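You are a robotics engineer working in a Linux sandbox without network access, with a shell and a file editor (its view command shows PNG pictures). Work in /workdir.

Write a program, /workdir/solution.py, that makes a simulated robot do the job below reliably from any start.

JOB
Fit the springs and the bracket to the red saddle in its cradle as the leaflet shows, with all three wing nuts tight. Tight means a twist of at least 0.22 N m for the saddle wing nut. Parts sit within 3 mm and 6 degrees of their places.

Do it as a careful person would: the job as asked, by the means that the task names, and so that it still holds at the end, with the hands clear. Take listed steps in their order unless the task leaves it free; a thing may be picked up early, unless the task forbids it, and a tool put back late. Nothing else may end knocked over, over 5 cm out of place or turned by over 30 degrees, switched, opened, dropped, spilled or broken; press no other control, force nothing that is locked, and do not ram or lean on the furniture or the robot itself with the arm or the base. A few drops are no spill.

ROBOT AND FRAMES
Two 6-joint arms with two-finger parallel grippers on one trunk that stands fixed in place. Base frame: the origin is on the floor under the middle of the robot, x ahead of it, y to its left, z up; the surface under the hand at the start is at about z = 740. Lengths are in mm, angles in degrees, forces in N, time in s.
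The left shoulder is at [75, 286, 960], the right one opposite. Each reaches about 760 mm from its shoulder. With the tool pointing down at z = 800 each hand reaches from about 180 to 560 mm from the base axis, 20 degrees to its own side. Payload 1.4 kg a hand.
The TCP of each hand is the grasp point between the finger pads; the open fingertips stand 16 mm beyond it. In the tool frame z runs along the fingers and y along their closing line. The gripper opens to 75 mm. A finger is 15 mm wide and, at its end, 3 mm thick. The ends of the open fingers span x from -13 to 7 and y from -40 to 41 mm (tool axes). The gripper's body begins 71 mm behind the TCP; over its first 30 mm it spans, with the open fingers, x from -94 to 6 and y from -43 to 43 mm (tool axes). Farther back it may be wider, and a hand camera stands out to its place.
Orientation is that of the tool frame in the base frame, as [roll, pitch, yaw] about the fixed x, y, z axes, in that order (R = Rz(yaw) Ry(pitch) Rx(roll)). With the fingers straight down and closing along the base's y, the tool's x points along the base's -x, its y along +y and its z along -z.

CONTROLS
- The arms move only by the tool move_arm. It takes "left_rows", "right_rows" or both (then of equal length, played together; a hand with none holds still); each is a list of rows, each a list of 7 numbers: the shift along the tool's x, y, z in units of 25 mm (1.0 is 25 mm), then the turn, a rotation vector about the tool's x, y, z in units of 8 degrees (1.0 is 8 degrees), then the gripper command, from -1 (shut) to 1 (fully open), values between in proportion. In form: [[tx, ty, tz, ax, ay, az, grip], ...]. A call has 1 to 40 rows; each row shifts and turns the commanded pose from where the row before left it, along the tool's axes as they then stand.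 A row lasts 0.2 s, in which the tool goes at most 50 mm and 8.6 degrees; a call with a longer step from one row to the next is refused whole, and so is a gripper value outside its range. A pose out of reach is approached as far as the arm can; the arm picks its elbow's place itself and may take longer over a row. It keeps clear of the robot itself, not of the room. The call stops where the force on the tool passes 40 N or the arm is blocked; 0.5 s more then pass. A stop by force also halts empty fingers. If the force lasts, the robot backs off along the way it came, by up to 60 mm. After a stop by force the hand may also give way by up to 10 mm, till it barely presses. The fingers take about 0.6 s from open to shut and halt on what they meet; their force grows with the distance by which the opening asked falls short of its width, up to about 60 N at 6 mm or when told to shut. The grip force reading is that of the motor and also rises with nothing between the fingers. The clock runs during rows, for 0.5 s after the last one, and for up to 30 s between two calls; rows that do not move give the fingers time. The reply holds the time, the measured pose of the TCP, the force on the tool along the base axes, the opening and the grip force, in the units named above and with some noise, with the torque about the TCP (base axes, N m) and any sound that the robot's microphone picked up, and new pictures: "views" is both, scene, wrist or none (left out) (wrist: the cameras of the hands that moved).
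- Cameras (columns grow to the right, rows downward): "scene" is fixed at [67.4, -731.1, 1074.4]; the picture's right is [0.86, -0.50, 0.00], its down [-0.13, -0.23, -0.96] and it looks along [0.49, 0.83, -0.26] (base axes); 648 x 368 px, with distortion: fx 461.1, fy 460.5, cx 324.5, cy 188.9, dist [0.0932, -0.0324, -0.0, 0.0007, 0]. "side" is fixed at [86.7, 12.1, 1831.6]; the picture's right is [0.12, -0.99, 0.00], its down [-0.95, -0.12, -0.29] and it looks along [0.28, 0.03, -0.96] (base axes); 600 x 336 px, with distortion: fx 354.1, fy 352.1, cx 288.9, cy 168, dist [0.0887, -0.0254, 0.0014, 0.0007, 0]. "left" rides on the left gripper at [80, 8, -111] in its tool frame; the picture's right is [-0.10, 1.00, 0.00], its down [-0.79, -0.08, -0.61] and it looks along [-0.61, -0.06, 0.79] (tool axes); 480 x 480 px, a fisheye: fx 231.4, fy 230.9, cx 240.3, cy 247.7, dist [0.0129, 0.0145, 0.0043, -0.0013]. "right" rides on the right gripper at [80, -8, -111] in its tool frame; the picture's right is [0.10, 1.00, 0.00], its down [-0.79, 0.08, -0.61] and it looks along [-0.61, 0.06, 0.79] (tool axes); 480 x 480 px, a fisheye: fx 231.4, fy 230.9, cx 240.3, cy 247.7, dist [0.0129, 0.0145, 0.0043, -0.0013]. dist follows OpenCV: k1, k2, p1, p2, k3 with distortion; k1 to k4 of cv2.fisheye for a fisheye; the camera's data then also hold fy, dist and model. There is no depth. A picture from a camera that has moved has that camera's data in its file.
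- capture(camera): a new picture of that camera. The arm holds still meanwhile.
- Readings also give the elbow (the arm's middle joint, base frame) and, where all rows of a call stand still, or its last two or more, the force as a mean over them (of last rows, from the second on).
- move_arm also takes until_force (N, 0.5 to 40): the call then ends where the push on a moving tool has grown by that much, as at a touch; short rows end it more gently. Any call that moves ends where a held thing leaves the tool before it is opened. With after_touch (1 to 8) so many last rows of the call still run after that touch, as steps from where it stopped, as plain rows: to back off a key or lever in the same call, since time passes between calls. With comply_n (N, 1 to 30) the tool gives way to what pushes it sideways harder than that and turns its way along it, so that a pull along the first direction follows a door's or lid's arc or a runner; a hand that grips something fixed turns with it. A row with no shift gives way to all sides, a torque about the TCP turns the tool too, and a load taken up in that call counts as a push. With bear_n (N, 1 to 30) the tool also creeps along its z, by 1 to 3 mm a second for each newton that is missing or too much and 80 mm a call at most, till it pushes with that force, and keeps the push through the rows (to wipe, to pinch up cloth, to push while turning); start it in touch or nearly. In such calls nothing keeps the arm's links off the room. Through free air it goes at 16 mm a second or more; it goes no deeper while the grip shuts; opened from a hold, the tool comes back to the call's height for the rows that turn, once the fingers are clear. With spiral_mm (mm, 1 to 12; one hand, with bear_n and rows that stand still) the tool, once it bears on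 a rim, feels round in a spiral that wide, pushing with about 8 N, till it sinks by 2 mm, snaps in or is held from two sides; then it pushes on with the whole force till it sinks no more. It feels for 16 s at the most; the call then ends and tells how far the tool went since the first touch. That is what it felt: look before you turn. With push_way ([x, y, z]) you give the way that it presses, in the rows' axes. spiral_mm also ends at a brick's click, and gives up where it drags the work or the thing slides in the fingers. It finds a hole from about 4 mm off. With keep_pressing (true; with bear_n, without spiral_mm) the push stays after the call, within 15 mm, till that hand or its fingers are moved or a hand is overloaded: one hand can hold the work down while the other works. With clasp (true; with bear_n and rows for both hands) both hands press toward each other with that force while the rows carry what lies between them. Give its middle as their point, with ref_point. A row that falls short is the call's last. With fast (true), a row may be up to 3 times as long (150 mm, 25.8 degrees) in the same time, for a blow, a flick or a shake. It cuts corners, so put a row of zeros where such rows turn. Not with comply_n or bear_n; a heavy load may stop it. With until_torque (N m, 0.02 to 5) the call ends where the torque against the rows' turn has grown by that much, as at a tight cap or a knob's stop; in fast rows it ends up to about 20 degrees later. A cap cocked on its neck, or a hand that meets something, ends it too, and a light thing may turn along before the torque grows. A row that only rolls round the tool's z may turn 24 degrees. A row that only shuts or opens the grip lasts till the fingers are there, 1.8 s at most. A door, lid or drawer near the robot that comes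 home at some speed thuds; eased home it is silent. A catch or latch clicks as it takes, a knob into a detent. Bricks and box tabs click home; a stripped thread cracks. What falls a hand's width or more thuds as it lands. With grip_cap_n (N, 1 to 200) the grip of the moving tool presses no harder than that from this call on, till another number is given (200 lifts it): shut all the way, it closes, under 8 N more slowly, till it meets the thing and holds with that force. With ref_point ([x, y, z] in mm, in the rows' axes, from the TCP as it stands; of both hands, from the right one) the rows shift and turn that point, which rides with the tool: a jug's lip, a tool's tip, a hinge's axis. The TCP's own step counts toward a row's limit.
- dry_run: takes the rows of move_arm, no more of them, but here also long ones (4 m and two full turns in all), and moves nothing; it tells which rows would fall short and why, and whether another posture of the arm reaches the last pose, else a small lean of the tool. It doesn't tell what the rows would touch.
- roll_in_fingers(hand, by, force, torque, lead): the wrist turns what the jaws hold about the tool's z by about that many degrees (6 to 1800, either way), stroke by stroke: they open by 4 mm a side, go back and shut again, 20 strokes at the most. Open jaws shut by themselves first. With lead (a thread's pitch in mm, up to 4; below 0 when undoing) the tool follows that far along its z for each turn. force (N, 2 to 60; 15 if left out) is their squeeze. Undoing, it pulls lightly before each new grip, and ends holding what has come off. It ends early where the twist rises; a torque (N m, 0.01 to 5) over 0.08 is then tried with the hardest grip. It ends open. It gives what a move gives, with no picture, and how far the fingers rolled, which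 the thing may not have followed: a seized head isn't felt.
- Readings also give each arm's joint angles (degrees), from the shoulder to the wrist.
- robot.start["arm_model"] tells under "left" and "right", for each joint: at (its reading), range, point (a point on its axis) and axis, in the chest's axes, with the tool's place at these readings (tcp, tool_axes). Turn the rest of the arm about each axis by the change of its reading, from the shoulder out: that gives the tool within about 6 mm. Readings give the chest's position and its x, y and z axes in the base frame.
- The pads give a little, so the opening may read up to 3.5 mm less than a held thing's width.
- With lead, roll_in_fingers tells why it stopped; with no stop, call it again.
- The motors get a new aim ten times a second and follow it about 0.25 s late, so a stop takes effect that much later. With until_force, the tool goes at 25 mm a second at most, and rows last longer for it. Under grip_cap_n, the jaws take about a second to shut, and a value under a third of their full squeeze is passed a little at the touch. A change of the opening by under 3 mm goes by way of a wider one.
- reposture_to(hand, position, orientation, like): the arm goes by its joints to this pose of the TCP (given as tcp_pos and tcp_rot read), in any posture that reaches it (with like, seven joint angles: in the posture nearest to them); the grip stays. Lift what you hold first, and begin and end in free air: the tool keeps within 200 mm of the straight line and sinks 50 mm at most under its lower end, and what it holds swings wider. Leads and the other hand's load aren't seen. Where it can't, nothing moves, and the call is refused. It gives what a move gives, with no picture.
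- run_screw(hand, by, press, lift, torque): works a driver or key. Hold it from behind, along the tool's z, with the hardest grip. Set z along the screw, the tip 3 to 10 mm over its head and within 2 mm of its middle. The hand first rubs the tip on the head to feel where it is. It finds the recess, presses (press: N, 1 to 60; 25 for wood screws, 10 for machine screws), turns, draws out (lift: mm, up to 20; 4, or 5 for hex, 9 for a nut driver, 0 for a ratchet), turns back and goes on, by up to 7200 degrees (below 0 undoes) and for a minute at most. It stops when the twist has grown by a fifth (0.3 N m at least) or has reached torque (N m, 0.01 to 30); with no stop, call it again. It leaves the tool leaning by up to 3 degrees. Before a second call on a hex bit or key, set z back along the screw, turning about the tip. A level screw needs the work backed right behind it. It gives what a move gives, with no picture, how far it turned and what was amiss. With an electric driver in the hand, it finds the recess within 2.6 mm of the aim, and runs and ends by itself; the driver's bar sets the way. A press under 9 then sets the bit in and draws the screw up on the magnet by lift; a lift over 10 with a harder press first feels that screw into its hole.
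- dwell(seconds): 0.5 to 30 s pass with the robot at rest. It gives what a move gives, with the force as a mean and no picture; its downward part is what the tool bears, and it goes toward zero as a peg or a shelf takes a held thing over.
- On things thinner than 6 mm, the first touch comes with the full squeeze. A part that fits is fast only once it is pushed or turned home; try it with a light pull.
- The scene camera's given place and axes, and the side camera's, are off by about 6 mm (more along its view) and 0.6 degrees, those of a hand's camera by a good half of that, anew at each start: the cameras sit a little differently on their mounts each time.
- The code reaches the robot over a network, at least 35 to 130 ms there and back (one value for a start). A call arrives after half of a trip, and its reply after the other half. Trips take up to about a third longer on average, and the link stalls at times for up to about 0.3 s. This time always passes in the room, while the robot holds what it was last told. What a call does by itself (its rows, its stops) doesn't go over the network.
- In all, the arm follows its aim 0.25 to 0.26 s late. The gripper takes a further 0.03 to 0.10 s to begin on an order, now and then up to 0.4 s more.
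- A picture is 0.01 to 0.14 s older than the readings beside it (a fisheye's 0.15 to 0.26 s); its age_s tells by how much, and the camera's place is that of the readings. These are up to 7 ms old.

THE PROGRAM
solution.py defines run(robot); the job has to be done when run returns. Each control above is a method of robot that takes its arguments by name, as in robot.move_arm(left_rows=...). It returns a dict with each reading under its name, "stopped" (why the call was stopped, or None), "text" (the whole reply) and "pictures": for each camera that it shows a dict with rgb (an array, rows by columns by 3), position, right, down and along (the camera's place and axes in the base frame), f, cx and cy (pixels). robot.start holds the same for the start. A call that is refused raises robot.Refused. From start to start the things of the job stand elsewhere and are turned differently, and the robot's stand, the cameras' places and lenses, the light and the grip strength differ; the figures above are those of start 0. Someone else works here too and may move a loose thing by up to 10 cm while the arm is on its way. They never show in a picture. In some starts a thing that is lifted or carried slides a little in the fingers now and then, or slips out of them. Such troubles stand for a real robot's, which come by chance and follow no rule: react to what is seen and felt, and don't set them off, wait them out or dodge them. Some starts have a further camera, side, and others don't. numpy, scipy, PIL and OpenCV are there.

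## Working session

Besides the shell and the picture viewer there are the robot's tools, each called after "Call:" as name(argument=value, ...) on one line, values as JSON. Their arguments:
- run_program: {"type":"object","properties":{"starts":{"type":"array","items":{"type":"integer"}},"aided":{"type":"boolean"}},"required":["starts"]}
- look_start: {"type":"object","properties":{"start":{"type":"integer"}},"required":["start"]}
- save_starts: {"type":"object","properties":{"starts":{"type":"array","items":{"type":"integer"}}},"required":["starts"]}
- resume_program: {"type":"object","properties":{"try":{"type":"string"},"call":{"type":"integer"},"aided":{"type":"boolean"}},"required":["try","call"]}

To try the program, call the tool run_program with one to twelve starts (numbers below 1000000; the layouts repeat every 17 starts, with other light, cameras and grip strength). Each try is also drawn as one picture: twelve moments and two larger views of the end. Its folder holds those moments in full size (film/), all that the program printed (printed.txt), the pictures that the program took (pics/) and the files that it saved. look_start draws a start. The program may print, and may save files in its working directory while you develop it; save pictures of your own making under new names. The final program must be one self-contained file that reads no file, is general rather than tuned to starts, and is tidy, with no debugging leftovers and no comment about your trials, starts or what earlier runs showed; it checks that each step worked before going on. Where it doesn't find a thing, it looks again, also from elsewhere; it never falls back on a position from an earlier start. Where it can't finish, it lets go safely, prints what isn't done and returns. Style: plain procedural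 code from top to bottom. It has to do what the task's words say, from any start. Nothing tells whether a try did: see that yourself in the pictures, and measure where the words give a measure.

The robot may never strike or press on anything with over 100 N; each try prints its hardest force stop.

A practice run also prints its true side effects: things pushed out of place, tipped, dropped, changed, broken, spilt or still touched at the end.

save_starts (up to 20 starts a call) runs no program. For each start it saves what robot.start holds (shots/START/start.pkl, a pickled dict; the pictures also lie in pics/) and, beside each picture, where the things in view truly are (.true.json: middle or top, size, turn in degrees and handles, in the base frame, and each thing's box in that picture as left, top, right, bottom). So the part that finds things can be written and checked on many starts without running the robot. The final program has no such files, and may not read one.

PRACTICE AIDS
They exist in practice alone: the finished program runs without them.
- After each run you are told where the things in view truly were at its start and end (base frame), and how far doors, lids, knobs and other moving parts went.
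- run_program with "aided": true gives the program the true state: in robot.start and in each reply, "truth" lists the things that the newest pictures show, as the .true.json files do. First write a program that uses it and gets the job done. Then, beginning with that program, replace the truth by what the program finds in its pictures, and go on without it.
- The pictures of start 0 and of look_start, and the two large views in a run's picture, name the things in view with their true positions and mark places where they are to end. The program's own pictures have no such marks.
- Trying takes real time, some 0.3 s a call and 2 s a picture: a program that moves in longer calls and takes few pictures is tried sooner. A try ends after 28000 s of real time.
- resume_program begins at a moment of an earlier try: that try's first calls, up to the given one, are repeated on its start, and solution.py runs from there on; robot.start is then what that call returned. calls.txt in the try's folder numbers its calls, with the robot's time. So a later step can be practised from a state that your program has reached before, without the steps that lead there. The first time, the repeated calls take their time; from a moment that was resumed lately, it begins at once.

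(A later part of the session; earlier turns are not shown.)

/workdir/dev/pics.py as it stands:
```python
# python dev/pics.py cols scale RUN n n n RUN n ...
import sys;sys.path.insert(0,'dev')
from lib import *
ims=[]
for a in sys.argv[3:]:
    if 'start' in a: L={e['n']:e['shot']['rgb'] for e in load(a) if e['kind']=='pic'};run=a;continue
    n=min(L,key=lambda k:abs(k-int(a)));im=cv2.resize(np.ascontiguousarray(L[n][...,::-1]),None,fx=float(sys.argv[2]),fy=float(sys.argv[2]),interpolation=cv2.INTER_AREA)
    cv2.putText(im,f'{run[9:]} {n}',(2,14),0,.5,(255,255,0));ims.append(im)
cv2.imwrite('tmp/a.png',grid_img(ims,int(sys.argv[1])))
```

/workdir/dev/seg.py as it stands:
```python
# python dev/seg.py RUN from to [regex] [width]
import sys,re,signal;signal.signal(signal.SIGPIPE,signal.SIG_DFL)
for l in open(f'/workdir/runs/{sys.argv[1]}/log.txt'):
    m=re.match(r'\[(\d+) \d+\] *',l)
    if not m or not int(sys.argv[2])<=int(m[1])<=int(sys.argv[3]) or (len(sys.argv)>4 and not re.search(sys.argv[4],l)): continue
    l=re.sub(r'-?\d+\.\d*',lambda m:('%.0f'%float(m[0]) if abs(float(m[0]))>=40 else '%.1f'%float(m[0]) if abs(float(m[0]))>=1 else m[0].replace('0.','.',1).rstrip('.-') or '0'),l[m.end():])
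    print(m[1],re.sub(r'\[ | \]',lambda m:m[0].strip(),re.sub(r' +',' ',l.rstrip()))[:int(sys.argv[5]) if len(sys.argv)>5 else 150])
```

```bash
cd /workdir && python dev/seg.py 014_start226 64 572 'PLAN|LOOK|seat|FITTED|RETRY|pulled|found|STOP|TEXT|shut|LOST|SET|RAKE|CLEAR|SEARCH|turned|landed' 140 | grep -v "^64 found\|found \(pad\|cup\|washer\|spacer\)" | head -90
```

```text
64 PLAN nut 2 [314 108 752] tilt .00 left grip 9.7 lean 7.5 w 17.0 True 14.4
72 shut 15.6 17.0 [.35 .02 .41] [.2 .2 1.2]
80 landed [1.5 -.95 .5] [1.1 -.8 4.4]
81 turned [-1.1 -1.5 .56] [1.3 -1.4 3.6] [.02 .03 -.01]
82 pulled 6.1 [-.6 .3 -.7]
82 RETRY
89 landed [1.3 -.88 -.32] [2.0 -1.6 5.8]
90 turned [-1.8 -2.0 -.01] [-1.2 -.1 3.5] [.05 -.02 .02]
91 pulled 3.4 [-.7 -.1 -.2]
100 seat nut [.08 -.08 -.39] tilt .46 sup .15 match .26 .32 TRUE [18, -6, -65] z750 t81/0
100 NOT FITTED nut 2 TRUE [18, -6, -65] z750 t81/0
100 LOOK [467 68 822]
109 found nut [485 62 770] tilt 91 sup .32 area 252 rough 50
109 PLAN nut 2 [580 -88 760] tilt .00 right grip 9.8 lean 35.0 w 17.0 True 11.5
121 shut 16.0 17.0 [1.4 .19 .61] [-1.9 .3 1.9]
130 landed [-.29 .56 -1.2] [1.2 .3 4.1]
131 turned [-.79 -.05 -1.8] [-1.3 -1.9 .2] [-.04 -.06 .03]
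132 pulled 1.2 [1.0 -.3 -4.1]
140 seat nut [-1.0 .85 -.02] tilt 3.5 sup .26 match .42 .47 TRUE [-1, 2, -1] z821 t0/0
140 NOT FITTED nut 2 TRUE [-1, 2, -1] z821 t0/0
140 LOOK [465 65 822]
150 found nut [485 62 769] tilt 91 sup .35 area 247 rough 53
150 PLAN nut 2 [697 -161 752] tilt .00 right grip 9.4 lean 45 w 41 False 7.6
160 shut 40 41 [-1.7 -.87 -2.4] [2.5 .1 .1]
162 SET DOWN nut [364 -188 769] [5.1 23.5 138 -1.2 -44 -65]
168 PLAN nut 2 [364 -176 760] tilt .00 right grip 10.5 lean 22.5 w 17.0 True 13.2
178 shut 15.8 17.0 [-.23 -.37 .22] [.1 .9 2.1]
190 landed [1.7 -.36 12.4] [.5 -2.2 10.7]
191 turned [-1.0 -.04 11.3] [-3.4 -2.9 5.0] [.01 -.01 .05]
192 pulled 2.7 [-1.3 -1.5 -.5]
201 seat nut [-.8 .03 .02] tilt 1.1 sup .25 match .34 .43 TRUE [-3, 2, -1] z821 t0/0
201 NOT FITTED nut 2 TRUE [-3, 2, -1] z821 t0/0
201 LOOK [467 65 822]
212 found nut [457 -55 763] tilt 42 sup .23 area 127 rough 28.2
212 found nut [485 60 770] tilt .00 sup .19 area 125 rough 42
212 LOOK [457 -55 763]
222 found spring [472 -128 763] tilt 90 sup .27 area 281 rough 54
222 found nut [487 72 770] tilt .00 sup .30 area 151 rough 37.9
222 found nut [434 -5.2 758] tilt 74 sup .38 area 92 rough 39.8
222 PLAN nut 2 [487 72 770] tilt .00 left grip 10.7 lean 10.0 w 3.8 False 6.8
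231 shut .00 3.8 [-.27 -.31 6.6] [-.2 -.3 2.8]
233 SET DOWN nut [380 408 771] [17.9 28.7 119 21.0 1.6 18.8]
235 TEXT heard: thud
240 LOOK [434 -5.2 758]
251 found nut [434 -5.1 756] tilt 47 sup .24 area 106 rough 27.0
251 SEARCH nut
294 found nut [432 -1.9 753] tilt 48 sup .32 area 146 rough 20.3
294 found nut [515 14.5 764] tilt .00 sup .31 area 178 rough 41
294 LOOK [432 -1.9 753]
305 found nut [430 -1.4 753] tilt 48 sup .28 area 110 rough 27.2
305 found nut [521 13.3 758] tilt 116 sup .41 area 49 rough 16.3
305 PLAN nut 2 [371 410 752] tilt .00 left grip 11.1 lean 7.5 w 17.0 True 15.9
308 LOOK [371 410 752]
317 LOOK [521 13.3 758]
326 found spring [537 3.0 762] tilt 49 sup .26 area 530 rough 192
326 found nut [477 52 765] tilt 118 sup .19 area 96 rough 8.8
326 found nut [516 13.6 757] tilt 143 sup .48 area 184 rough 40
326 PLAN nut 2 [516 13.6 757] tilt 143
326 RAKE nut [516 13.6 757] [-29.5 62 54 46 19.4 35.7] [.82 -5.9 14.9] tilt 25.0
330 landed [.91 -1.2 1.3] [-1.1 0 1.6]
336 LOOK [512 46 757]
346 found nut [388 70 760] tilt 125 sup .28 area 139 rough 49
346 LOOK [477 52 765]
354 found nut [559 94 759] tilt 119 sup .19 area 93 rough 8.4
354 LOOK [388 70 760]
363 found nut [426 -49 780] tilt 115 sup .31 area 125 rough 10.8
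363 PLAN nut 2 [426 -49 780] tilt 115 right grip 7.7 lean 55 w 3.8 False -9.5
373 shut .00 3.8 [.72 .94 .45] [.3 .5 .7]
375 SET DOWN nut [361 -196 783] [-10.9 37.1 139 -.94 -52 94]
383 LOOK [367 -178 759]
393 LOOK [559 94 759]
404 found spring [531 4.3 762] tilt 54 sup .27 area 509 rough 78
404 PLAN nut 2 [430 -1.4 753] tilt 48
404 RAKE nut [430 -1.4 753] [29.3 42 116 -25.2 -24.6 22.8] [10.8 18.0 3.6] tilt 50
413 landed [1.0 .67 -1.2] [-.1 .2 2.7]
419 LOOK [413 -29.7 753]
429 found spring [527 5.8 761] tilt 66 sup .32 area 377 rough 174
429 found nut [411 -22.5 751] tilt 176 sup .29 area 201 rough 27.0
429 PLAN nut 2 [411 -22.5 751] tilt 176 left grip 4.7 lean 30.0 w 41 False -39.9
440 shut 39.4 41 [-2.1 2.5 .48] [.1 1.4 2.4]
442 SET DOWN nut [456 553 759] [15.7 69 63 58 -40 73]
449 LOOK [453 562 753]
458 found nut [456 560 748] tilt 101 sup .26 area 304 rough 18.5
458 SEARCH nut
506 found spring [537 1.2 762] tilt 56 sup .50 area 734 rough 144
506 found nut [456 561 747] tilt 118 sup .30 area 186 rough 6.1
506 found spring [465 -104 769] tilt .00 sup .52 area 555 rough 42
506 found nut [519 16.5 757] tilt 138 sup .63 area 194 rough 12.4
506 LOOK [456 561 747]
516 found nut [457 561 747] tilt 118 sup .24 area 318 rough 15.4
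```

```bash
cd /workdir && export OMP_NUM_THREADS=1 OPENBLAS_NUM_THREADS=1 && rm -f tmp/a.png && python dev/pics.py 3 1 014_start226 138 140 344 352 359 363; grep -h -A2 "landed" runs/01[34]*/log.txt | grep -B2 pulled | grep -v "^--" | awk '{$1="";$2="";print}' | paste - - - | sed 's/  */ /g' | cut -c1-200; cat tmp/ringopt.txt
```

```text
 landed [ 1.7 0.73 -3.85] [ 1.5 -0.6 2.7]	 turned [ 1.99 -1.02 -4.31] [ 1.4 -0.7 4.1] [-0.02 -0.1 0.08]	 pulled 1.38 [-3.5 1.5 -6.4]
 landed [ 1.61 -0.06 2.59] [ 0.8 -0.1 7.3]	 turned [-0.95 -0.6 3.02] [ 1.3 -0.6 4.1] [0. 0.01 0.01]	 pulled 5.70 [ 0.6 0.8 -1.2]
 landed [ 0.95 0.05 -2.39] [-1.3 0.9 4.8]	 turned [-1.17 -1.59 -1.86] [ 0. -0.3 2.8] [-0.07 0. 0.09]	 pulled 1.19 [ 0.5 0.7 -7.9]
 landed [ 0.63 -0.67 -3.7 ] [ 0. -0.8 2.7]	 turned [-0.36 -0.88 -4.25] [-2.3 0.3 2.9] [ 0.01 -0.04 0.06]	 pulled 5.21 [-1.4 -0.2 -0.8]
 landed [-0.27 -0.1 -3.13] [-2.2 0.4 1.2]	 turned [-1.65 -0.12 -3.84] [-3.3 0.6 2.1] [ 0.02 -0.01 0.02]	 pulled 5.00 [ 1.2 0.2 -1.2]
 landed [ 2.09 0.17 -3.66] [-1.1 -0.5 1.6]	 turned [ 1.62 -1.3 -4.75] [-0.8 -0.1 4.6] [-0.07 -0.08 0.07]	 pulled 0.91 [ 1.4 -0.3 -3.5]
 landed [ 0.62 0.01 -3.39] [-0.2 0.7 2.6]	 turned [-2.44 1.08 -3.7 ] [-3.1 0.9 2.6] [-0.03 -0.03 0. ]	 pulled 5.20 [ 0. -0.3 -0.7]
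 landed [-0.35 -0.43 -3.66] [-1.9 -0.3 1.7]	 turned [-3.57 0.98 -3.64] [0.1 1.4 3. ] [ 0.02 -0.03 0.03]	 pulled 4.32 [ 0.4 -0.4 -0.7]
 landed [ 0.41 0.14 -0.45] [0.9 0. 5.8]	 turned [ 0.82 0.53 -0.72] [ 0.9 -1.1 3.4] [0.15 0. 0.02]	 pulled 1.94 [-0.5 0.9 -4. ]
 landed [ 2.44 1.92 -1.55] [2.4 1. 2.5]	 turned [ 1.85 1.41 -1.98] [-1.2 -1.1 0.5] [ 0.17 -0.01 0.02]	 pulled 4.17 [-3.2 -1.2 -4.5]
 landed [ 0.43 -0.07 -1.21] [1.2 0.5 5.5]	 turned [ 0.66 -0.01 -1.97] [-1.9 -0.3 2.6] [ 0.1 -0.05 0.05]	 pulled 2.31 [-2.9 0.6 -6.3]
 landed [ 1.48 -0.95 0.5 ] [ 1.1 -0.8 4.4]	 turned [-1.09 -1.51 0.56] [ 1.3 -1.4 3.6] [ 0.02 0.03 -0.01]	 pulled 6.14 [-0.6 0.3 -0.7]
 landed [ 1.33 -0.88 -0.32] [ 2. -1.6 5.8]	 turned [-1.8 -1.99 -0.01] [-1.2 -0.1 3.5] [ 0.05 -0.02 0.02]	 pulled 3.43 [-0.7 -0.1 -0.2]
 landed [-0.29 0.56 -1.18] [1.2 0.3 4.1]	 turned [-0.79 -0.05 -1.78] [-1.3 -1.9 0.2] [-0.04 -0.06 0.03]	 pulled 1.20 [ 1. -0.3 -4.1]
 landed [ 1.67 -0.36 12.43] [ 0.5 -2.2 10.7]	 turned [-1.04 -0.04 11.3 ] [-3.4 -2.9 5. ] [ 0.01 -0.01 0.05]	 pulled 2.70 [-1.3 -1.5 -0.5]
 landed [ 0.18 0.19 -1.57] [-0.6 0.1 3.4]	 turned [-0.04 -0.01 -1.59] [0.7 0. 4.6] [-0.04 -0.02 0.03]	 pulled 1.92 [-1.2 -0.5 -4. ]
 landed [ 0.03 -0.28 -1.13] [-4.6 0.1 8.4]	 turned [ 0.28 0.07 -0.98] [-2. 0.2 3.3] [ 0.06 -0.16 0.03]	 pulled 2.04 [ 1.8 -0.4 -5.1]
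 landed [1.34 0.83 0.98] [0.7 0.3 3.8]	 turned [ 0.51 -0.51 0.61] [-1.4 -1.9 2.4] [ 0.03 -0.01 0.02]	 pulled 9.20 [-0.3 -0.4 -1.3]
 landed [-1.08 -0.93 -0.76] [1.1 0. 4. ]	 turned [-1.72 -0.74 -0.96] [-1. -2. 2.3] [0.09 0.06 0.07]	 pulled 3.11 [-1.9 -0.1 -4.8]
 landed [ 2.14 -1.16 0.5 ] [ 1.9 -0.3 5.7]	 turned [-0.07 -1.81 0.42] [-2.2 0.4 2.9] [0.05 0.02 0.03]	 pulled 4.85 [ 1.2 0.3 -0.4]
 landed [-1.06 0.04 -0.82] [-1.4 0.5 3. ]	 turned [-0.95 0.6 -1.33] [-1.6 0.8 0.8] [ 0.01 -0.15 0.03]	 pulled 2.50 [-4.3 0.4 -5.6]
 landed [-0.08 -0.05 -1.77] [-0.3 0.1 4.8]	 turned [-0.02 0.64 -2.55] [-4.4 1.3 3.1] [ 0.02 -0.2 0.05]	 pulled 2.02 [-0.8 1.1 -5.8]
 landed [ 0.32 -0.42 -1.31] [ 2.4 -0.9 4.9]	 turned [ 0.18 -0.84 -1.7 ] [ 0.5 -0.8 3.7] [ 0.05 -0.03 0.03]	 pulled 1.51 [-3.1 0.2 -6.3]
```

View /workdir/tmp/a.png

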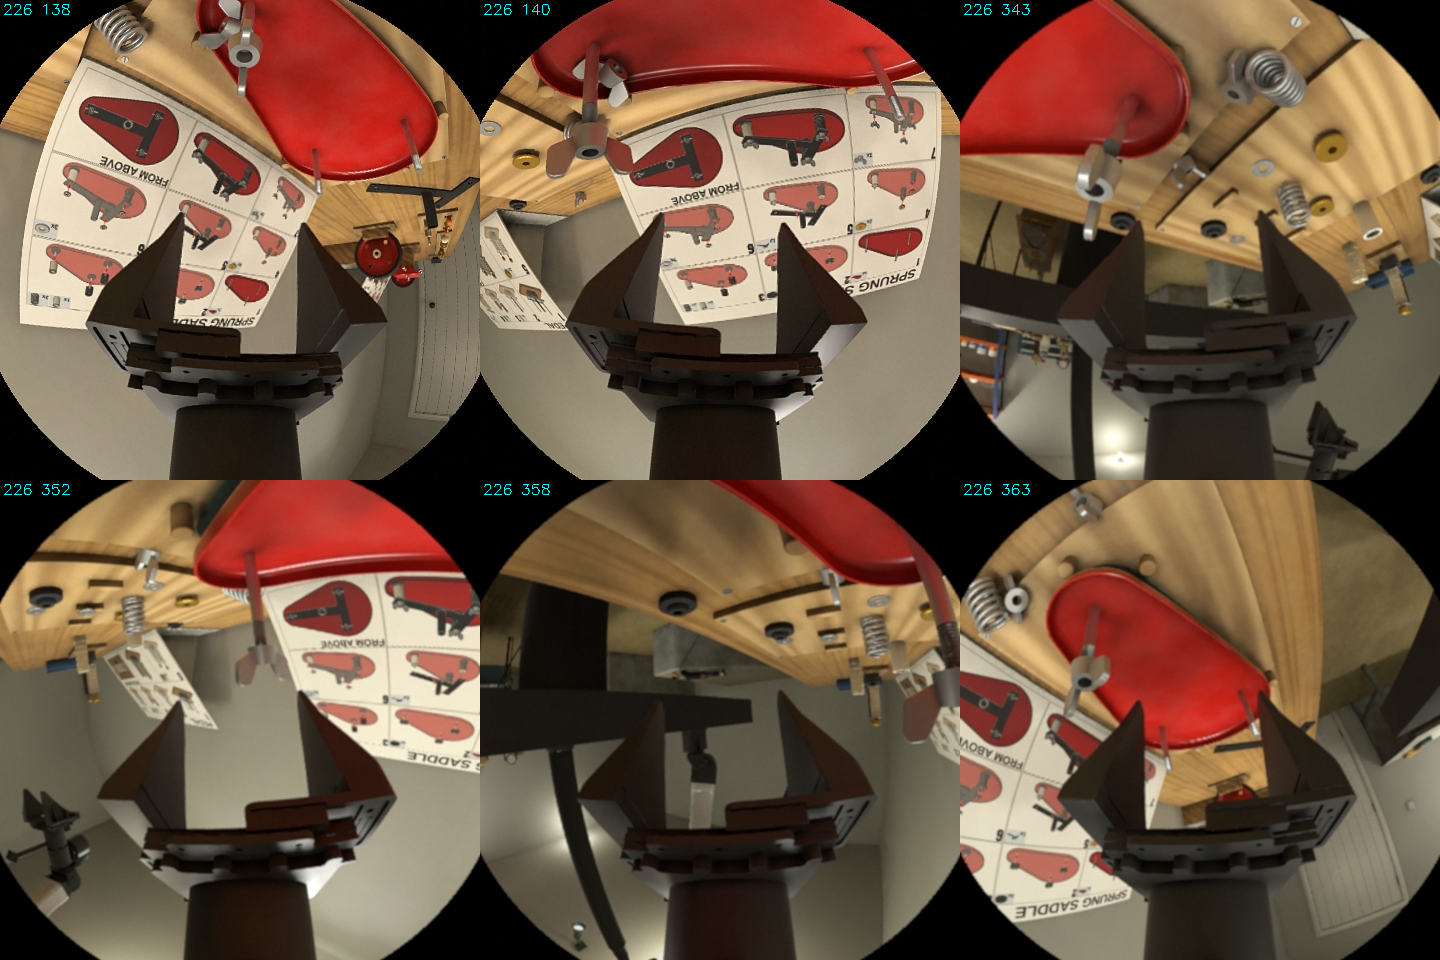

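```bash
cd /workdir && python dev/seg.py 014_start232 66 700 'PLAN|LOOK|seat|FITTED|RETRY|pulled|found|STOP|TEXT|shut|LOST|SET|RAKE|CLEAR|SEARCH|DONE|spot|lifted' 120 | head -150 | cut -c1-110 | grep -v "^67 found\(.*washer\|.*nut\)" | head -75; cat tmp/ringopt.txt; ps aux | grep ringopt | head -2
```

```text
67 found pad [556 -82 756] tilt .00 sup .73 area 542 rough 25.3
67 found spring [482 -245 754] tilt 90 sup .53 area 710 rough 137
67 found pad [638 -257 746] tilt .00 sup .79 area 433 rough 32.7
67 found pad [723 -178 746] tilt .00 sup .72 area 306 rough 23.7
67 found cup [705 -106 745] tilt .00 sup .72 area 314 rough 19.1
67 found spacer [585 -145 770] tilt .00 sup .67 area 466 rough 9.9
67 found cup [546 -263 745] tilt .00 sup .53 area 423 rough 13.3
67 found spring [556 1.6 762] tilt 56 sup .51 area 621 rough 172
67 PLAN pad [638 -257 746] r 579 tilt .00 right grip 8.0 lean 45 w 32 -13.3
70 spot pad [-.39 .07 -.21] [0 0 0] sup .85 TRUE [-1, 2, 0] z740 t0/0
77 shut 30.7 32 [.6 .55 .24] [-1.1 -.5 1.2]
78 lifted [-1.9 .24 23.5] [1.2 .1 -1.1] 30.7
79 spot pad [-.13 -.05 -.25] [0 0 0] sup .59 TRUE [-1, 1, -1] z761 t1/1
79 SET DOWN pad [380 -89 765] [25.4 27.7 135 -18.0 -32.5 -44]
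85 PLAN pad [723 -178 746] r 675 tilt .00 right grip 7.4 lean 45 w 32 -15.6
89 spot pad [1.5 -.29 .74] [0 0 0] sup .75 TRUE [-3, 2, -1] z740 t0/0
101 shut 30.4 32 [.87 -.7 -1.2] [-2.0 .2 1.0]
102 lifted [-1.8 -1.1 20.2] [1.8 .2 -1.5] 30.4
104 spot pad [-.32 0 -1.1] [0 0 0] sup .42 TRUE [-3, 2, -2] z759 t1/1
104 SET DOWN pad [465 -66 764] [28.6 36.3 121 -24.5 -11.3 -15.7]
111 DONE pad 3 of 3
111 LOOK [482 -245 754]
120 found spring [483 -245 754] tilt 90 sup .42 area 705 rough 326
120 found cup [546 -264 745] tilt .00 sup .57 area 421 rough 25.0
120 found washer [478 -110 750] tilt .00 sup .75 area 107 rough 19.9
120 found nut [399 -167 769] tilt 139 sup .38 area 65 rough 12.8
120 LOOK [556 1.6 762]
129 found spring [558 3.6 763] tilt 57 sup .29 area 344 rough 227
129 PLAN spring [558 3.6 763] r 579 tilt 57 left grip 9.5 lean 40 w 28 -10.1
132 spot spring [.81 .77 -.39] [0 0 0] sup .61 TRUE [-4, -1, -1] z737 t57/57
139 shut 26.4 28 [-1.2 -.01 3.1] [-.5 -.1 .4]
140 lifted [-1.7 .11 27.1] [-1.4 -.2 -1.1] 26.4
141 spot spring [.64 -.12 -.19] [-1.4 -1.1 1.5] sup .56 TRUE [-1, -1, 0] z761 t58/58
141 SET DOWN spring [344 470 780] [14.9 35.1 114 36.8 -18.9 71]
148 LOOK [343 476 761]
157 found spring [343 475 760] tilt .00 sup .44 area 783 rough 145
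157 PLAN spring [483 -245 754] r 426 tilt 90 right grip 8.0 lean -32.5 w 28 -18.6
160 spot spring [-1.0 .64 .05] [0 0 0] sup .52 TRUE [0, 0, 0] z736 t90/90
167 shut 26.4 28 [-.86 -.91 -1.2] [1.5 .1 1.2]
168 lifted [-1.4 -.93 27.1] [-.6 .8 -1.4] 26.4
169 spot spring [.16 1.1 -.61] [1.3 .05 2.2] sup .53 TRUE [0, 0, -2] z763 t90/89
169 SET DOWN spring [478 -185 782] [6.9 31.7 136 -42 -30.9 -27.2]
176 LOOK [483 -182 767]
185 found pad [556 -82 756] tilt .00 sup .76 area 460 rough 51
185 found spring [482 -182 769] tilt .00 sup .49 area 770 rough 236
185 found cup [546 -262 745] tilt .00 sup .57 area 207 rough 38.1
185 found washer [362 -176 750] tilt .00 sup .87 area 101 rough .01
185 found nut [422 -250 752] tilt .00 sup .69 area 74 rough 26.7
185 found nut [394 -127 765] tilt 29.5 sup .28 area 99 rough 13.5
185 DONE spring 2 of 2
185 PLAN spacer [585 -145 770] r 547 tilt .00 right grip 10.0 lean 35.0 w 26 -12.2
188 spot spacer [.49 -.44 -.2] [0 0 0] sup .65
193 shut 24.8 26 [1.1 -.02 .15] [-.1 .9 .3]
194 lifted [.52 -.04 27.5] [-.1 -.5 -.9] 24.8
195 spot spacer [-.27 .54 .76] [0 0 0] sup .72
195 SET DOWN spacer [349 -54 787] [33.4 33.2 109 33.4 -34.9 -90]
202 DONE spacer 1 of 1
202 PLAN cup [546 -262 745] r 488 tilt .00 right grip 11.1 lean 5.0 w 31.0 -16.5
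205 spot cup [-.04 -1.2 .23] [0 0 0] sup .66
211 shut 27.7 31.0 [1.0 .07 -.65] [-1.3 .1 1.1]
212 lifted [-1.9 -.05 23.9] [.5 -.5 -.9] 27.7
213 spot cup [-.3 .74 -.37] [0 0 0] sup .55
213 SET DOWN cup [354 -305 756] [5.1 25.9 129 20.1 -3.0 -59]
220 PLAN cup [355 -305 745] r 295 tilt .00 right grip 11.2 lean 5.0 w 31.0 -16.4
222 spot cup [-.92 -.7 -.14] [0 0 0] sup .75
228 shut 27.7 31.0 [1.8 .22 -1.0] [-.8 1.0 0]
229 lifted [1.0 .15 30.3] [.4 2.0 -1.5] 27.7
230 spot cup [.34 -.37 -.16] [0 0 0] sup .64
230 SET DOWN cup [354 -305 756] [5.2 26.0 129 19.9 -3.0 -59]
237 PLAN cup [355 -306 745] r 295 tilt .00 right grip 11.2 lean 5.0 w 31.0 -16.4
239 spot cup [-.32 1.8 -.42] [0 0 0] sup .52
245 shut 29.4 31.0 [.84 -.86 -.86] [.5 -.3 .4]
246 lifted [.65 -.62 29.9] [.6 -.3 -.8] 29.4
247 spot cup [-.19 .64 -.26] [0 0 0] sup .54
247 SET DOWN cup [354 -305 756] [5.2 26.0 129 20.0 -3.0 -59]
agent     4983  0.0  0.0   4320  2648 ?        S    05:39   0:00 grep ringopt
```

```bash
cd /workdir && python dev/seg.py 014_start232 340 700 'PLAN|LOOK|FITTED|found|STOP|TEXT|shut|LOST|SET|RAKE|CLEAR|SEARCH|DONE' 110 | awk 'NR<32'; echo; for s in 222 223 224; do echo == $s; python dev/seg.py 014_start$s 60 700 'PLAN|LOOK|found|STOP|TEXT|shut|LOST|RAKE|CLEAR|SEARCH|DONE|raked|spot.*sup .[012]' 110 | grep -v "torque\|found.*tilt .00 sup .[5-9]"; done
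```

```text
347 shut 29.0 31.0 [1.4 .14 -.82] [-.9 -.4 .7]
349 SET DOWN cup [354 -305 756] [5.1 25.9 129 20.1 -3.0 -59]
356 PLAN washer [379 -127 750] r 363 tilt .00 right grip 2.1 lean -5.0 w 22 -27.3
364 shut 19.1 22 [.32 1.1 -.8] [.2 .8 2.8]
366 SET DOWN washer [566 -188 766] [7.2 63 58 56 -4.0 93]
374 PLAN washer [567 -180 750] r 521 tilt .00 right grip 5.8 lean 37.5 w 22 -22.8
383 shut 19.1 22 [1.3 .98 -.69] [1.5 -1.0 3.8]
385 SET DOWN washer [562 -183 765] [14.2 44 101 -5.2 .07 -4.9]
392 PLAN washer [568 -182 750] r 521 tilt .00 right grip 5.8 lean 37.5 w 22 -22.8
402 shut 19.1 22 [.18 -1.5 -.55] [-.7 -.6 3.5]
404 SET DOWN washer [560 -183 766] [14.2 43 102 -5.6 .1 -4.8]
411 PLAN washer [566 -181 750] r 520 tilt .00 right grip 6.1 lean 10.0 w 22 -22.8
420 shut 19.5 22 [-.06 .31 -1.0] [1.1 .1 3.1]
423 SET DOWN washer [564 -182 765] [15.2 67 50 52 -4.3 -33.9]
430 PLAN washer [566 -183 750] r 519 tilt .00 right grip 5.8 lean 37.5 w 22 -22.8
438 shut 19.1 22 [.06 -.14 -.16] [1.1 -.6 2.5]
440 SET DOWN washer [561 -183 766] [14.2 44 101 -5.3 .07 -4.9]
447 PLAN washer [566 -183 750] r 520 tilt .00 right grip 5.8 lean 37.5 w 22 -22.8
455 shut 19.1 22 [-1.1 -.04 -1.7] [-.9 -.1 4.2]
457 SET DOWN washer [559 -183 766] [14.3 43 102 -5.5 .14 -4.8]
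464 PLAN washer [566 -183 750] r 520 tilt .00 right grip 5.8 lean 37.5 w 22 -22.8
475 shut .00 22 [-.49 -1.7 -.07] [-.8 0 3.1]
478 LOOK [566 -184 750]
488 found washer [568 -107 750] tilt .00 sup .55 area 183 rough 27.4
488 DONE washer 3 of 3
488 LOOK [312 -97 752]
497 found nut [312 -96 752] tilt .00 sup .55 area 151 rough 45
497 LOOK [399 -167 769]
507 found spring [482 -181 769] tilt .00 sup .52 area 650 rough 212
507 found washer [363 -175 750] tilt .00 sup .51 area 195 rough 25.9
507 LOOK [394 -127 765]

== 222
67 found spacer [505 -64 758] tilt 70 sup .77 area 999 rough 5.9
67 found pad [358 -148 749] tilt 21.8 sup .81 area 559 rough 14.4
67 found spring [519 -115 769] tilt .00 sup .49 area 693 rough 106
67 found nut [362 -97 753] tilt 44 sup .67 area 106 rough 27.2
67 LOOK [358 -148 749]
77 found pad [358 -149 751] tilt 19.6 sup .56 area 605 rough 34.1
77 PLAN pad [358 -149 751] r 335 tilt 19.6 right grip 10.5 lean 5.0 w 32 -13.9
85 shut 30.7 32 [-.14 -.49 -3.7] [.4 .8 .1]
94 LOOK [401 -183 758]
103 found pad [400 -184 756] tilt .00 sup .43 area 582 rough 25.1
103 DONE pad 3 of 3
103 LOOK [505 -64 758]
113 found spacer [505 -64 759] tilt 69 sup .71 area 968 rough 7.3
113 found nut [560 -138 760] tilt .00 sup .26 area 45 rough 48
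113 PLAN spring [753 -185 760] r 703 tilt .00 right grip 6.7 lean 58 w 28 -20.9
120 shut 26.6 28 [1.4 .52 2.4] [-1.3 .2 .1]
128 DONE spring 2 of 2
128 PLAN spacer [505 -64 759] r 504 tilt 69 right grip 10.0 lean 20.0 w 26 -18.7
136 shut 24.2 26 [3.1 .68 1.4] [-.4 .4 1.0]
145 LOOK [422 -236 770]
154 found nut [363 -128 760] tilt 130 sup .27 area 69 rough 20.3
154 DONE spacer 1 of 1
154 DONE cup 2 of 2
154 DONE washer 3 of 3
154 LOOK [362 -97 753]
163 found nut [361 -98 755] tilt 44 sup .44 area 121 rough 32.3
163 found spring [458 -176 780] tilt 43 sup .22 area 283 rough 109
163 LOOK [560 -138 760]
171 found spring [518 -97 763] tilt 90 sup .33 area 360 rough 83
171 LOOK [363 -128 760]
181 found nut [362 -97 754] tilt 44 sup .49 area 120 rough 31.7
181 LOOK [521 -257 760]
190 PLAN nut [362 -97 754] r 364 tilt 44 right grip 7.3 lean 32.5 w 17.0 -15.9
198 shut 15.1 17.0 [-.59 -2.2 -3.0] [-.8 -1.2 1.9]
207 LOOK [393 -91 759]
216 found washer [421 -111 750] tilt .00 sup .37 area 173 rough 18.2
216 found nut [391 -91 760] tilt .00 sup .45 area 110 rough 28.6
216 PLAN nut [523 -257 760] r 465 tilt .00 right grip 11.1 lean 7.5 w 3.8 -17.7
223 shut 2.6 3.8 [.31 .06 2.2] [.2 0 .5]
229 LOOK [522 -258 760]
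238 PLAN nut [523 -257 760] r 465 tilt .00 right grip 11.0 lean 10.0 w 3.8 -17.8
245 shut 2.6 3.8 [.35 -.47 -.44] [-.3 .3 .6]
253 LOOK [402 -315 751]
263 PLAN nut [402 -316 752] r 342 tilt .00 right grip 11.2 lean 5.0 w 3.8 -17.6
270 shut 2.9 3.8 [-1.3 -.1 -.93] [-.2 -.4 -.6]
276 LOOK [402 -316 752]
286 found nut [402 -315 752] tilt .00 sup .48 area 129 rough 27.7
286 PLAN nut [402 -315 752] r 342 tilt .00 right grip 11.2 lean 5.0 w 3.8 -17.6
294 shut .00 3.8 [1.6 -.01 2.3] [-.7 .6 .5]
299 LOOK [402 -315 752]
309 found nut [383 -394 752] tilt .00 sup .48 area 89 rough 23.5
309 PLAN nut [383 -394 752] r 337 tilt .00 right grip 11.2 lean 5.0 w 3.8 -17.6
316 shut 2.6 3.8 [-.01 -.07 .25] [-.5 1.0 .3]
322 LOOK [383 -395 751]
332 found nut [381 -397 752] tilt .00 sup .41 area 155 rough 21.8
332 PLAN nut [381 -397 752] r 336 tilt .00 right grip 11.2 lean 5.0 w 41 -17.6
340 shut 39.8 41 [.88 -.54 .28] [0 .4 -.1]
349 PLAN nut [405 -316 752] r 345 tilt .00 right grip 11.2 lean 5.0 w 3.8 -17.6
356 shut 2.9 3.8 [.58 1.2 .13] [-.4 1.0 -.7]
362 LOOK [405 -315 751]
372 PLAN nut [404 -317 752] r 344 tilt .00 right grip 11.2 lean 5.0 w 3.8 -17.6
379 shut 2.6 3.8 [.24 -.1 1.3] [-.5 -.5 -.4]
387 PLAN nut 1 [391 -91 760] tilt .00 left grip 8.7 lean 7.5 w 17.0 True 14.3
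397 shut 15.6 17.0 [.23 .44 -.34] [.9 .5 1.5]
== 223
65 found pad [658 437 746] tilt .00 sup .18 area 425 rough 8.2
65 found pad [598 429 746] tilt .00 sup .18 area 352 rough 6.2
65 found nut [371 -337 747] tilt 118 sup .47 area 368 rough 8.6
65 found pad [560 425 746] tilt .00 sup .20 area 211 rough 6.8
65 found pad [742 399 749] tilt 10.5 sup .26 area 191 rough 12.1
65 LOOK [371 -337 747]
74 found nut [373 -336 747] tilt 118 sup .32 area 358 rough 20.0
74 PLAN nut 2 [399 -375 752] tilt .00 right grip 10.8 lean 15.0 w 17.0 True 15.1
83 shut 15.5 17.0 [.74 -.36 1.9] [-.6 0 .9]
115 STOPPED stopped in row 4 (right hand): the held thing left the tool; the commanded pose is now the measured on
141 STOPPED stopped in row 5 (right hand): the held thing left the tool; the commanded pose is now the measured on
163 STOPPED stopped in row 8 (right hand): the held thing left the tool; the commanded pose is now the measured on
190 STOPPED stopped in row 4 (right hand): the held thing left the tool; the commanded pose is now the measured on
212 STOPPED stopped in row 12 (right hand): the held thing left the tool; the commanded pose is now the measured o
238 STOPPED stopped in row 4 (right hand): the held thing left the tool; the commanded pose is now the measured on
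284 STOPPED stopped in row 9 (right hand): the held thing left the tool; the commanded pose is now the measured on
333 LOOK [658 437 746]
342 LOOK [598 429 746]
350 LOOK [560 425 746]
360 LOOK [742 399 749]
368 DONE pad 3 of 3
368 LOOK [540 -123 769]
378 found spring [540 -123 769] tilt .00 sup .37 area 472 rough 190
378 PLAN spring [540 -123 769] r 511 tilt .00 right grip 11.0 lean 10.0 w 28 -12.5
386 shut 27.1 28 [-.08 .34 .39] [1.6 1.4 .8]
394 LOOK [401 -160 769]
404 found spring [402 -160 769] tilt .00 sup .32 area 406 rough 159
404 DONE spring 2 of 2
404 DONE spacer 1 of 1
404 LOOK [571 -326 745]
413 found cup [571 -326 747] tilt 4.1 sup .52 area 415 rough 22.1
413 PLAN cup [571 -326 747] r 511 tilt 4.1 right grip 11.0 lean 5.0 w 31.0 -16.1
421 shut 27.7 31.0 [-2.0 -1.7 -.7] [-.4 .1 2.1]
430 LOOK [420 -236 754]
439 found cup [422 -236 754] tilt .00 sup .25 area 372 rough 28.8
439 found spring [402 -163 769] tilt .00 sup .42 area 304 rough 183
439 found nut [375 -310 757] tilt 97 sup .28 area 83 rough 26.8
439 DONE cup 2 of 2
439 DONE washer 3 of 3
439 LOOK [375 -310 757]
449 found cup [421 -237 754] tilt .00 sup .47 area 306 rough 32.8
449 found nut [371 -337 747] tilt 118 sup .27 area 314 rough 12.5
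449 PLAN nut [371 -337 747] r 313 tilt 118 right grip 5.4 lean -40 w 41 -27.8
458 shut 39.9 41 [1.6 -1.8 5.3] [.2 0 1.0]
467 LOOK [516 -169 764]
477 found spring [401 -160 769] tilt .00 sup .49 area 516 rough 159
477 found nut [511 -175 760] tilt .00 sup .32 area 92 rough 24.1
477 DONE nut 2 of 2
== 224
64 found spring [288 -242 753] tilt 87 sup .45 area 486 rough 289
64 found pad [646 -145 753] tilt 31.0 sup .61 area 245 rough 49
64 found nut [379 1.2 749] tilt 86 sup .57 area 426 rough 33.9
64 found washer [427 -170 753] tilt 21.3 sup .80 area 198 rough 7.9
64 found washer [426 -60 755] tilt 40 sup .69 area 156 rough 8.6
64 LOOK [646 -145 753]
73 found pad [645 -146 753] tilt 28.4 sup .51 area 386 rough 73
73 found nut [565 -184 763] tilt 42 sup .38 area 83 rough 29.1
73 PLAN pad [645 -146 753] r 605 tilt 28.4 right grip 9.4 lean 32.5 w 32 -13.6
82 shut 28.5 32 [-2.4 .4 4.1] [-.4 -.5 2.0]
91 LOOK [339 -43 758]
100 found washer [352 -76 750] tilt .00 sup .46 area 172 rough 19.9
100 DONE pad 3 of 3
100 LOOK [288 -242 753]
109 found spring [286 -242 753] tilt 88 sup .31 area 399 rough 355
109 LOOK [572 -211 769]
118 PLAN spring [572 -211 769] r 519 tilt .00 right grip 10.7 lean 17.5 w 28 -15.3
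127 shut 26.6 28 [-6.2 -.44 -9.9] [-1.4 -.3 .8]
136 LOOK [475 -181 769]
144 found spring [475 -181 769] tilt .00 sup .39 area 463 rough 155
144 found washer [425 -59 755] tilt 36.1 sup .79 area 234 rough 33.3
144 PLAN spring [286 -242 753] r 234 tilt 88 right grip 5.5 lean -32.5 w 28 -19.8
153 shut 26.2 28 [1.8 -1.5 .39] [-.7 .2 .5]
163 LOOK [365 -181 768]
172 found spring [364 -180 769] tilt .00 sup .46 area 516 rough 248
172 DONE spring 2 of 2
172 PLAN spacer [413 -262 762] r 355 tilt .00 right grip 11.2 lean 5.0 w 26 -15.5
179 shut 24.8 26 [.34 .09 -1.4] [.4 -.2 -1.2]
188 DONE spacer 1 of 1
188 PLAN cup [686 -59 745] r 671 tilt .00
188 RAKE cup [686 -59 745] [15.9 82 32.9 24.4 -5.4 85] [19.6 7.5 1.4] tilt 40
196 raked [-45 -18.6 -2.3] [3.0 1.1 1.5]
200 LOOK [655 -71 745]
210 DONE cup 1 of 2
210 LOOK [427 -170 753]
219 found washer [426 -58 754] tilt 38.6 sup .81 area 278 rough 10.7
219 found spring [475 -181 769] tilt .00 sup .43 area 320 rough 223
219 found washer [428 -170 753] tilt 22.1 sup .71 area 167 rough 23.7
219 PLAN washer [428 -170 753] r 390 tilt 22.1 right grip 8.5 lean .00 w 22 -15.5
227 shut 20.0 22 [.37 -.01 -.32] [0 0 1.4]
236 LOOK [394 -85 754]
245 found spring [365 -180 769] tilt .00 sup .47 area 471 rough 270
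245 found washer [393 -85 750] tilt .00 sup .44 area 203 rough 24.2
245 found washer [425 -61 756] tilt 42 sup .58 area 155 rough 15.8
245 PLAN washer [425 -61 756] r 436 tilt 42 left grip 4.5 lean 15.0 w 22 -16.6
256 shut .00 22 [-.22 .06 4.0] [1.0 -.2 5.4]
259 LOOK [425 -59 755]
270 found pad [335 -44 753] tilt 1.4 sup .95 area 439 rough 50
270 found spring [364 -180 769] tilt .00 sup .48 area 316 rough 269
270 found washer [393 -85 750] tilt .00 sup .48 area 168 rough 23.4
270 DONE washer 3 of 3
270 LOOK [379 1.2 749]
281 found nut [376 .68 752] tilt 91 sup .32 area 355 rough 42
281 LOOK [326 -133 760]
291 found nut [373 -.14 752] tilt .00 sup .34 area 185 rough 32.4
291 found nut [326 -133 760] tilt .00 sup .48 area 101 rough 32.8
291 LOOK [565 -184 763]
300 PLAN nut [373 -.14 752] r 434 tilt .00 left grip 9.8 lean 5.0 w 3.8 -9.6
303 LOOK [373 -.14 752]
313 found nut [376 1.6 748] tilt 97 sup .27 area 322 rough 39.5
313 PLAN nut [326 -133 760] r 314 tilt .00 right grip 11.1 lean 5.0 w 3.8 -9.9
321 shut 2.9 3.8 [-1.5 -.42 -5.1] [.2 -.1 .6]
330 LOOK [379 -44 760]
339 found nut [381 1.8 751] tilt 91 sup .33 area 322 rough 33.0
339 found nut [379 -45 760] tilt .00 sup .39 area 87 rough 48
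339 LOOK [381 1.8 751]
349 found nut [377 1.3 752] tilt 90 sup .30 area 363 rough 43
349 found nut [369 -58 756] tilt 118 sup .17 area 110 rough 29.2
349 PLAN nut [379 -45 760] r 408 tilt .00 left grip 9.4 lean 5.0 w 41 -10.0
358 shut 40 41 [-.48 -.23 -4.1] [-1.2 .9 1.6]
366 LOOK [369 -58 756]
377 found pad [337 -44 755] tilt 1.0 sup .66 area 511 rough 64
377 found nut [379 1.4 751] tilt 73 sup .33 area 299 rough 48
377 found washer [393 -85 750] tilt .00 sup .33 area 156 rough 27.2
377 found washer [352 -77 750] tilt .00 sup .31 area 194 rough 28.3
377 PLAN nut [555 -101 760] r 533 tilt .00 right grip 10.0 lean 35.0 w 3.8 -11.3
384 shut 2.7 3.8 [-1.2 .27 -.61] [-.9 -.6 -.4]
392 LOOK [379 1.4 751]
403 found nut [377 .31 753] tilt 45 sup .25 area 266 rough 19.6
403 found washer [354 -76 750] tilt .00 sup .49 area 101 rough 17.9
403 PLAN nut [377 .31 753] r 436 tilt 45 left grip 5.6 lean 5.0 w 3.8 -14.9
410 shut .00 3.8 [-.48 .6 .88] [1.3 -1.0 -.2]
418 LOOK [333 534 748]
428 DONE nut 2 of 3
428 PLAN nut 0 [463 419 752] tilt .00 left grip 11.0 lean 10.0 w 17.0 True 16.1
436 shut 15.7 17.0 [-2.1 -.68 .2] [.6 .2 3.1]
```

```bash
cd /workdir; cat tmp/ringopt.txt | tail -20; ps aux | grep ringopt | head -3; wc -l src/*.py
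```

```text
agent     5132  0.0  0.0   4320  2660 ?        S    05:40   0:00 grep ringopt
   129 src/10_geometry.py
   333 src/20_camera.py
    92 src/30_bench.py
   150 src/40_parts.py
   256 src/45_finding.py
   254 src/50_motion.py
   275 src/60_plan.py
   173 src/70_survey.py
   152 src/80_handle.py
   284 src/85_fit.py
    70 src/90_job.py
  2168 total
```

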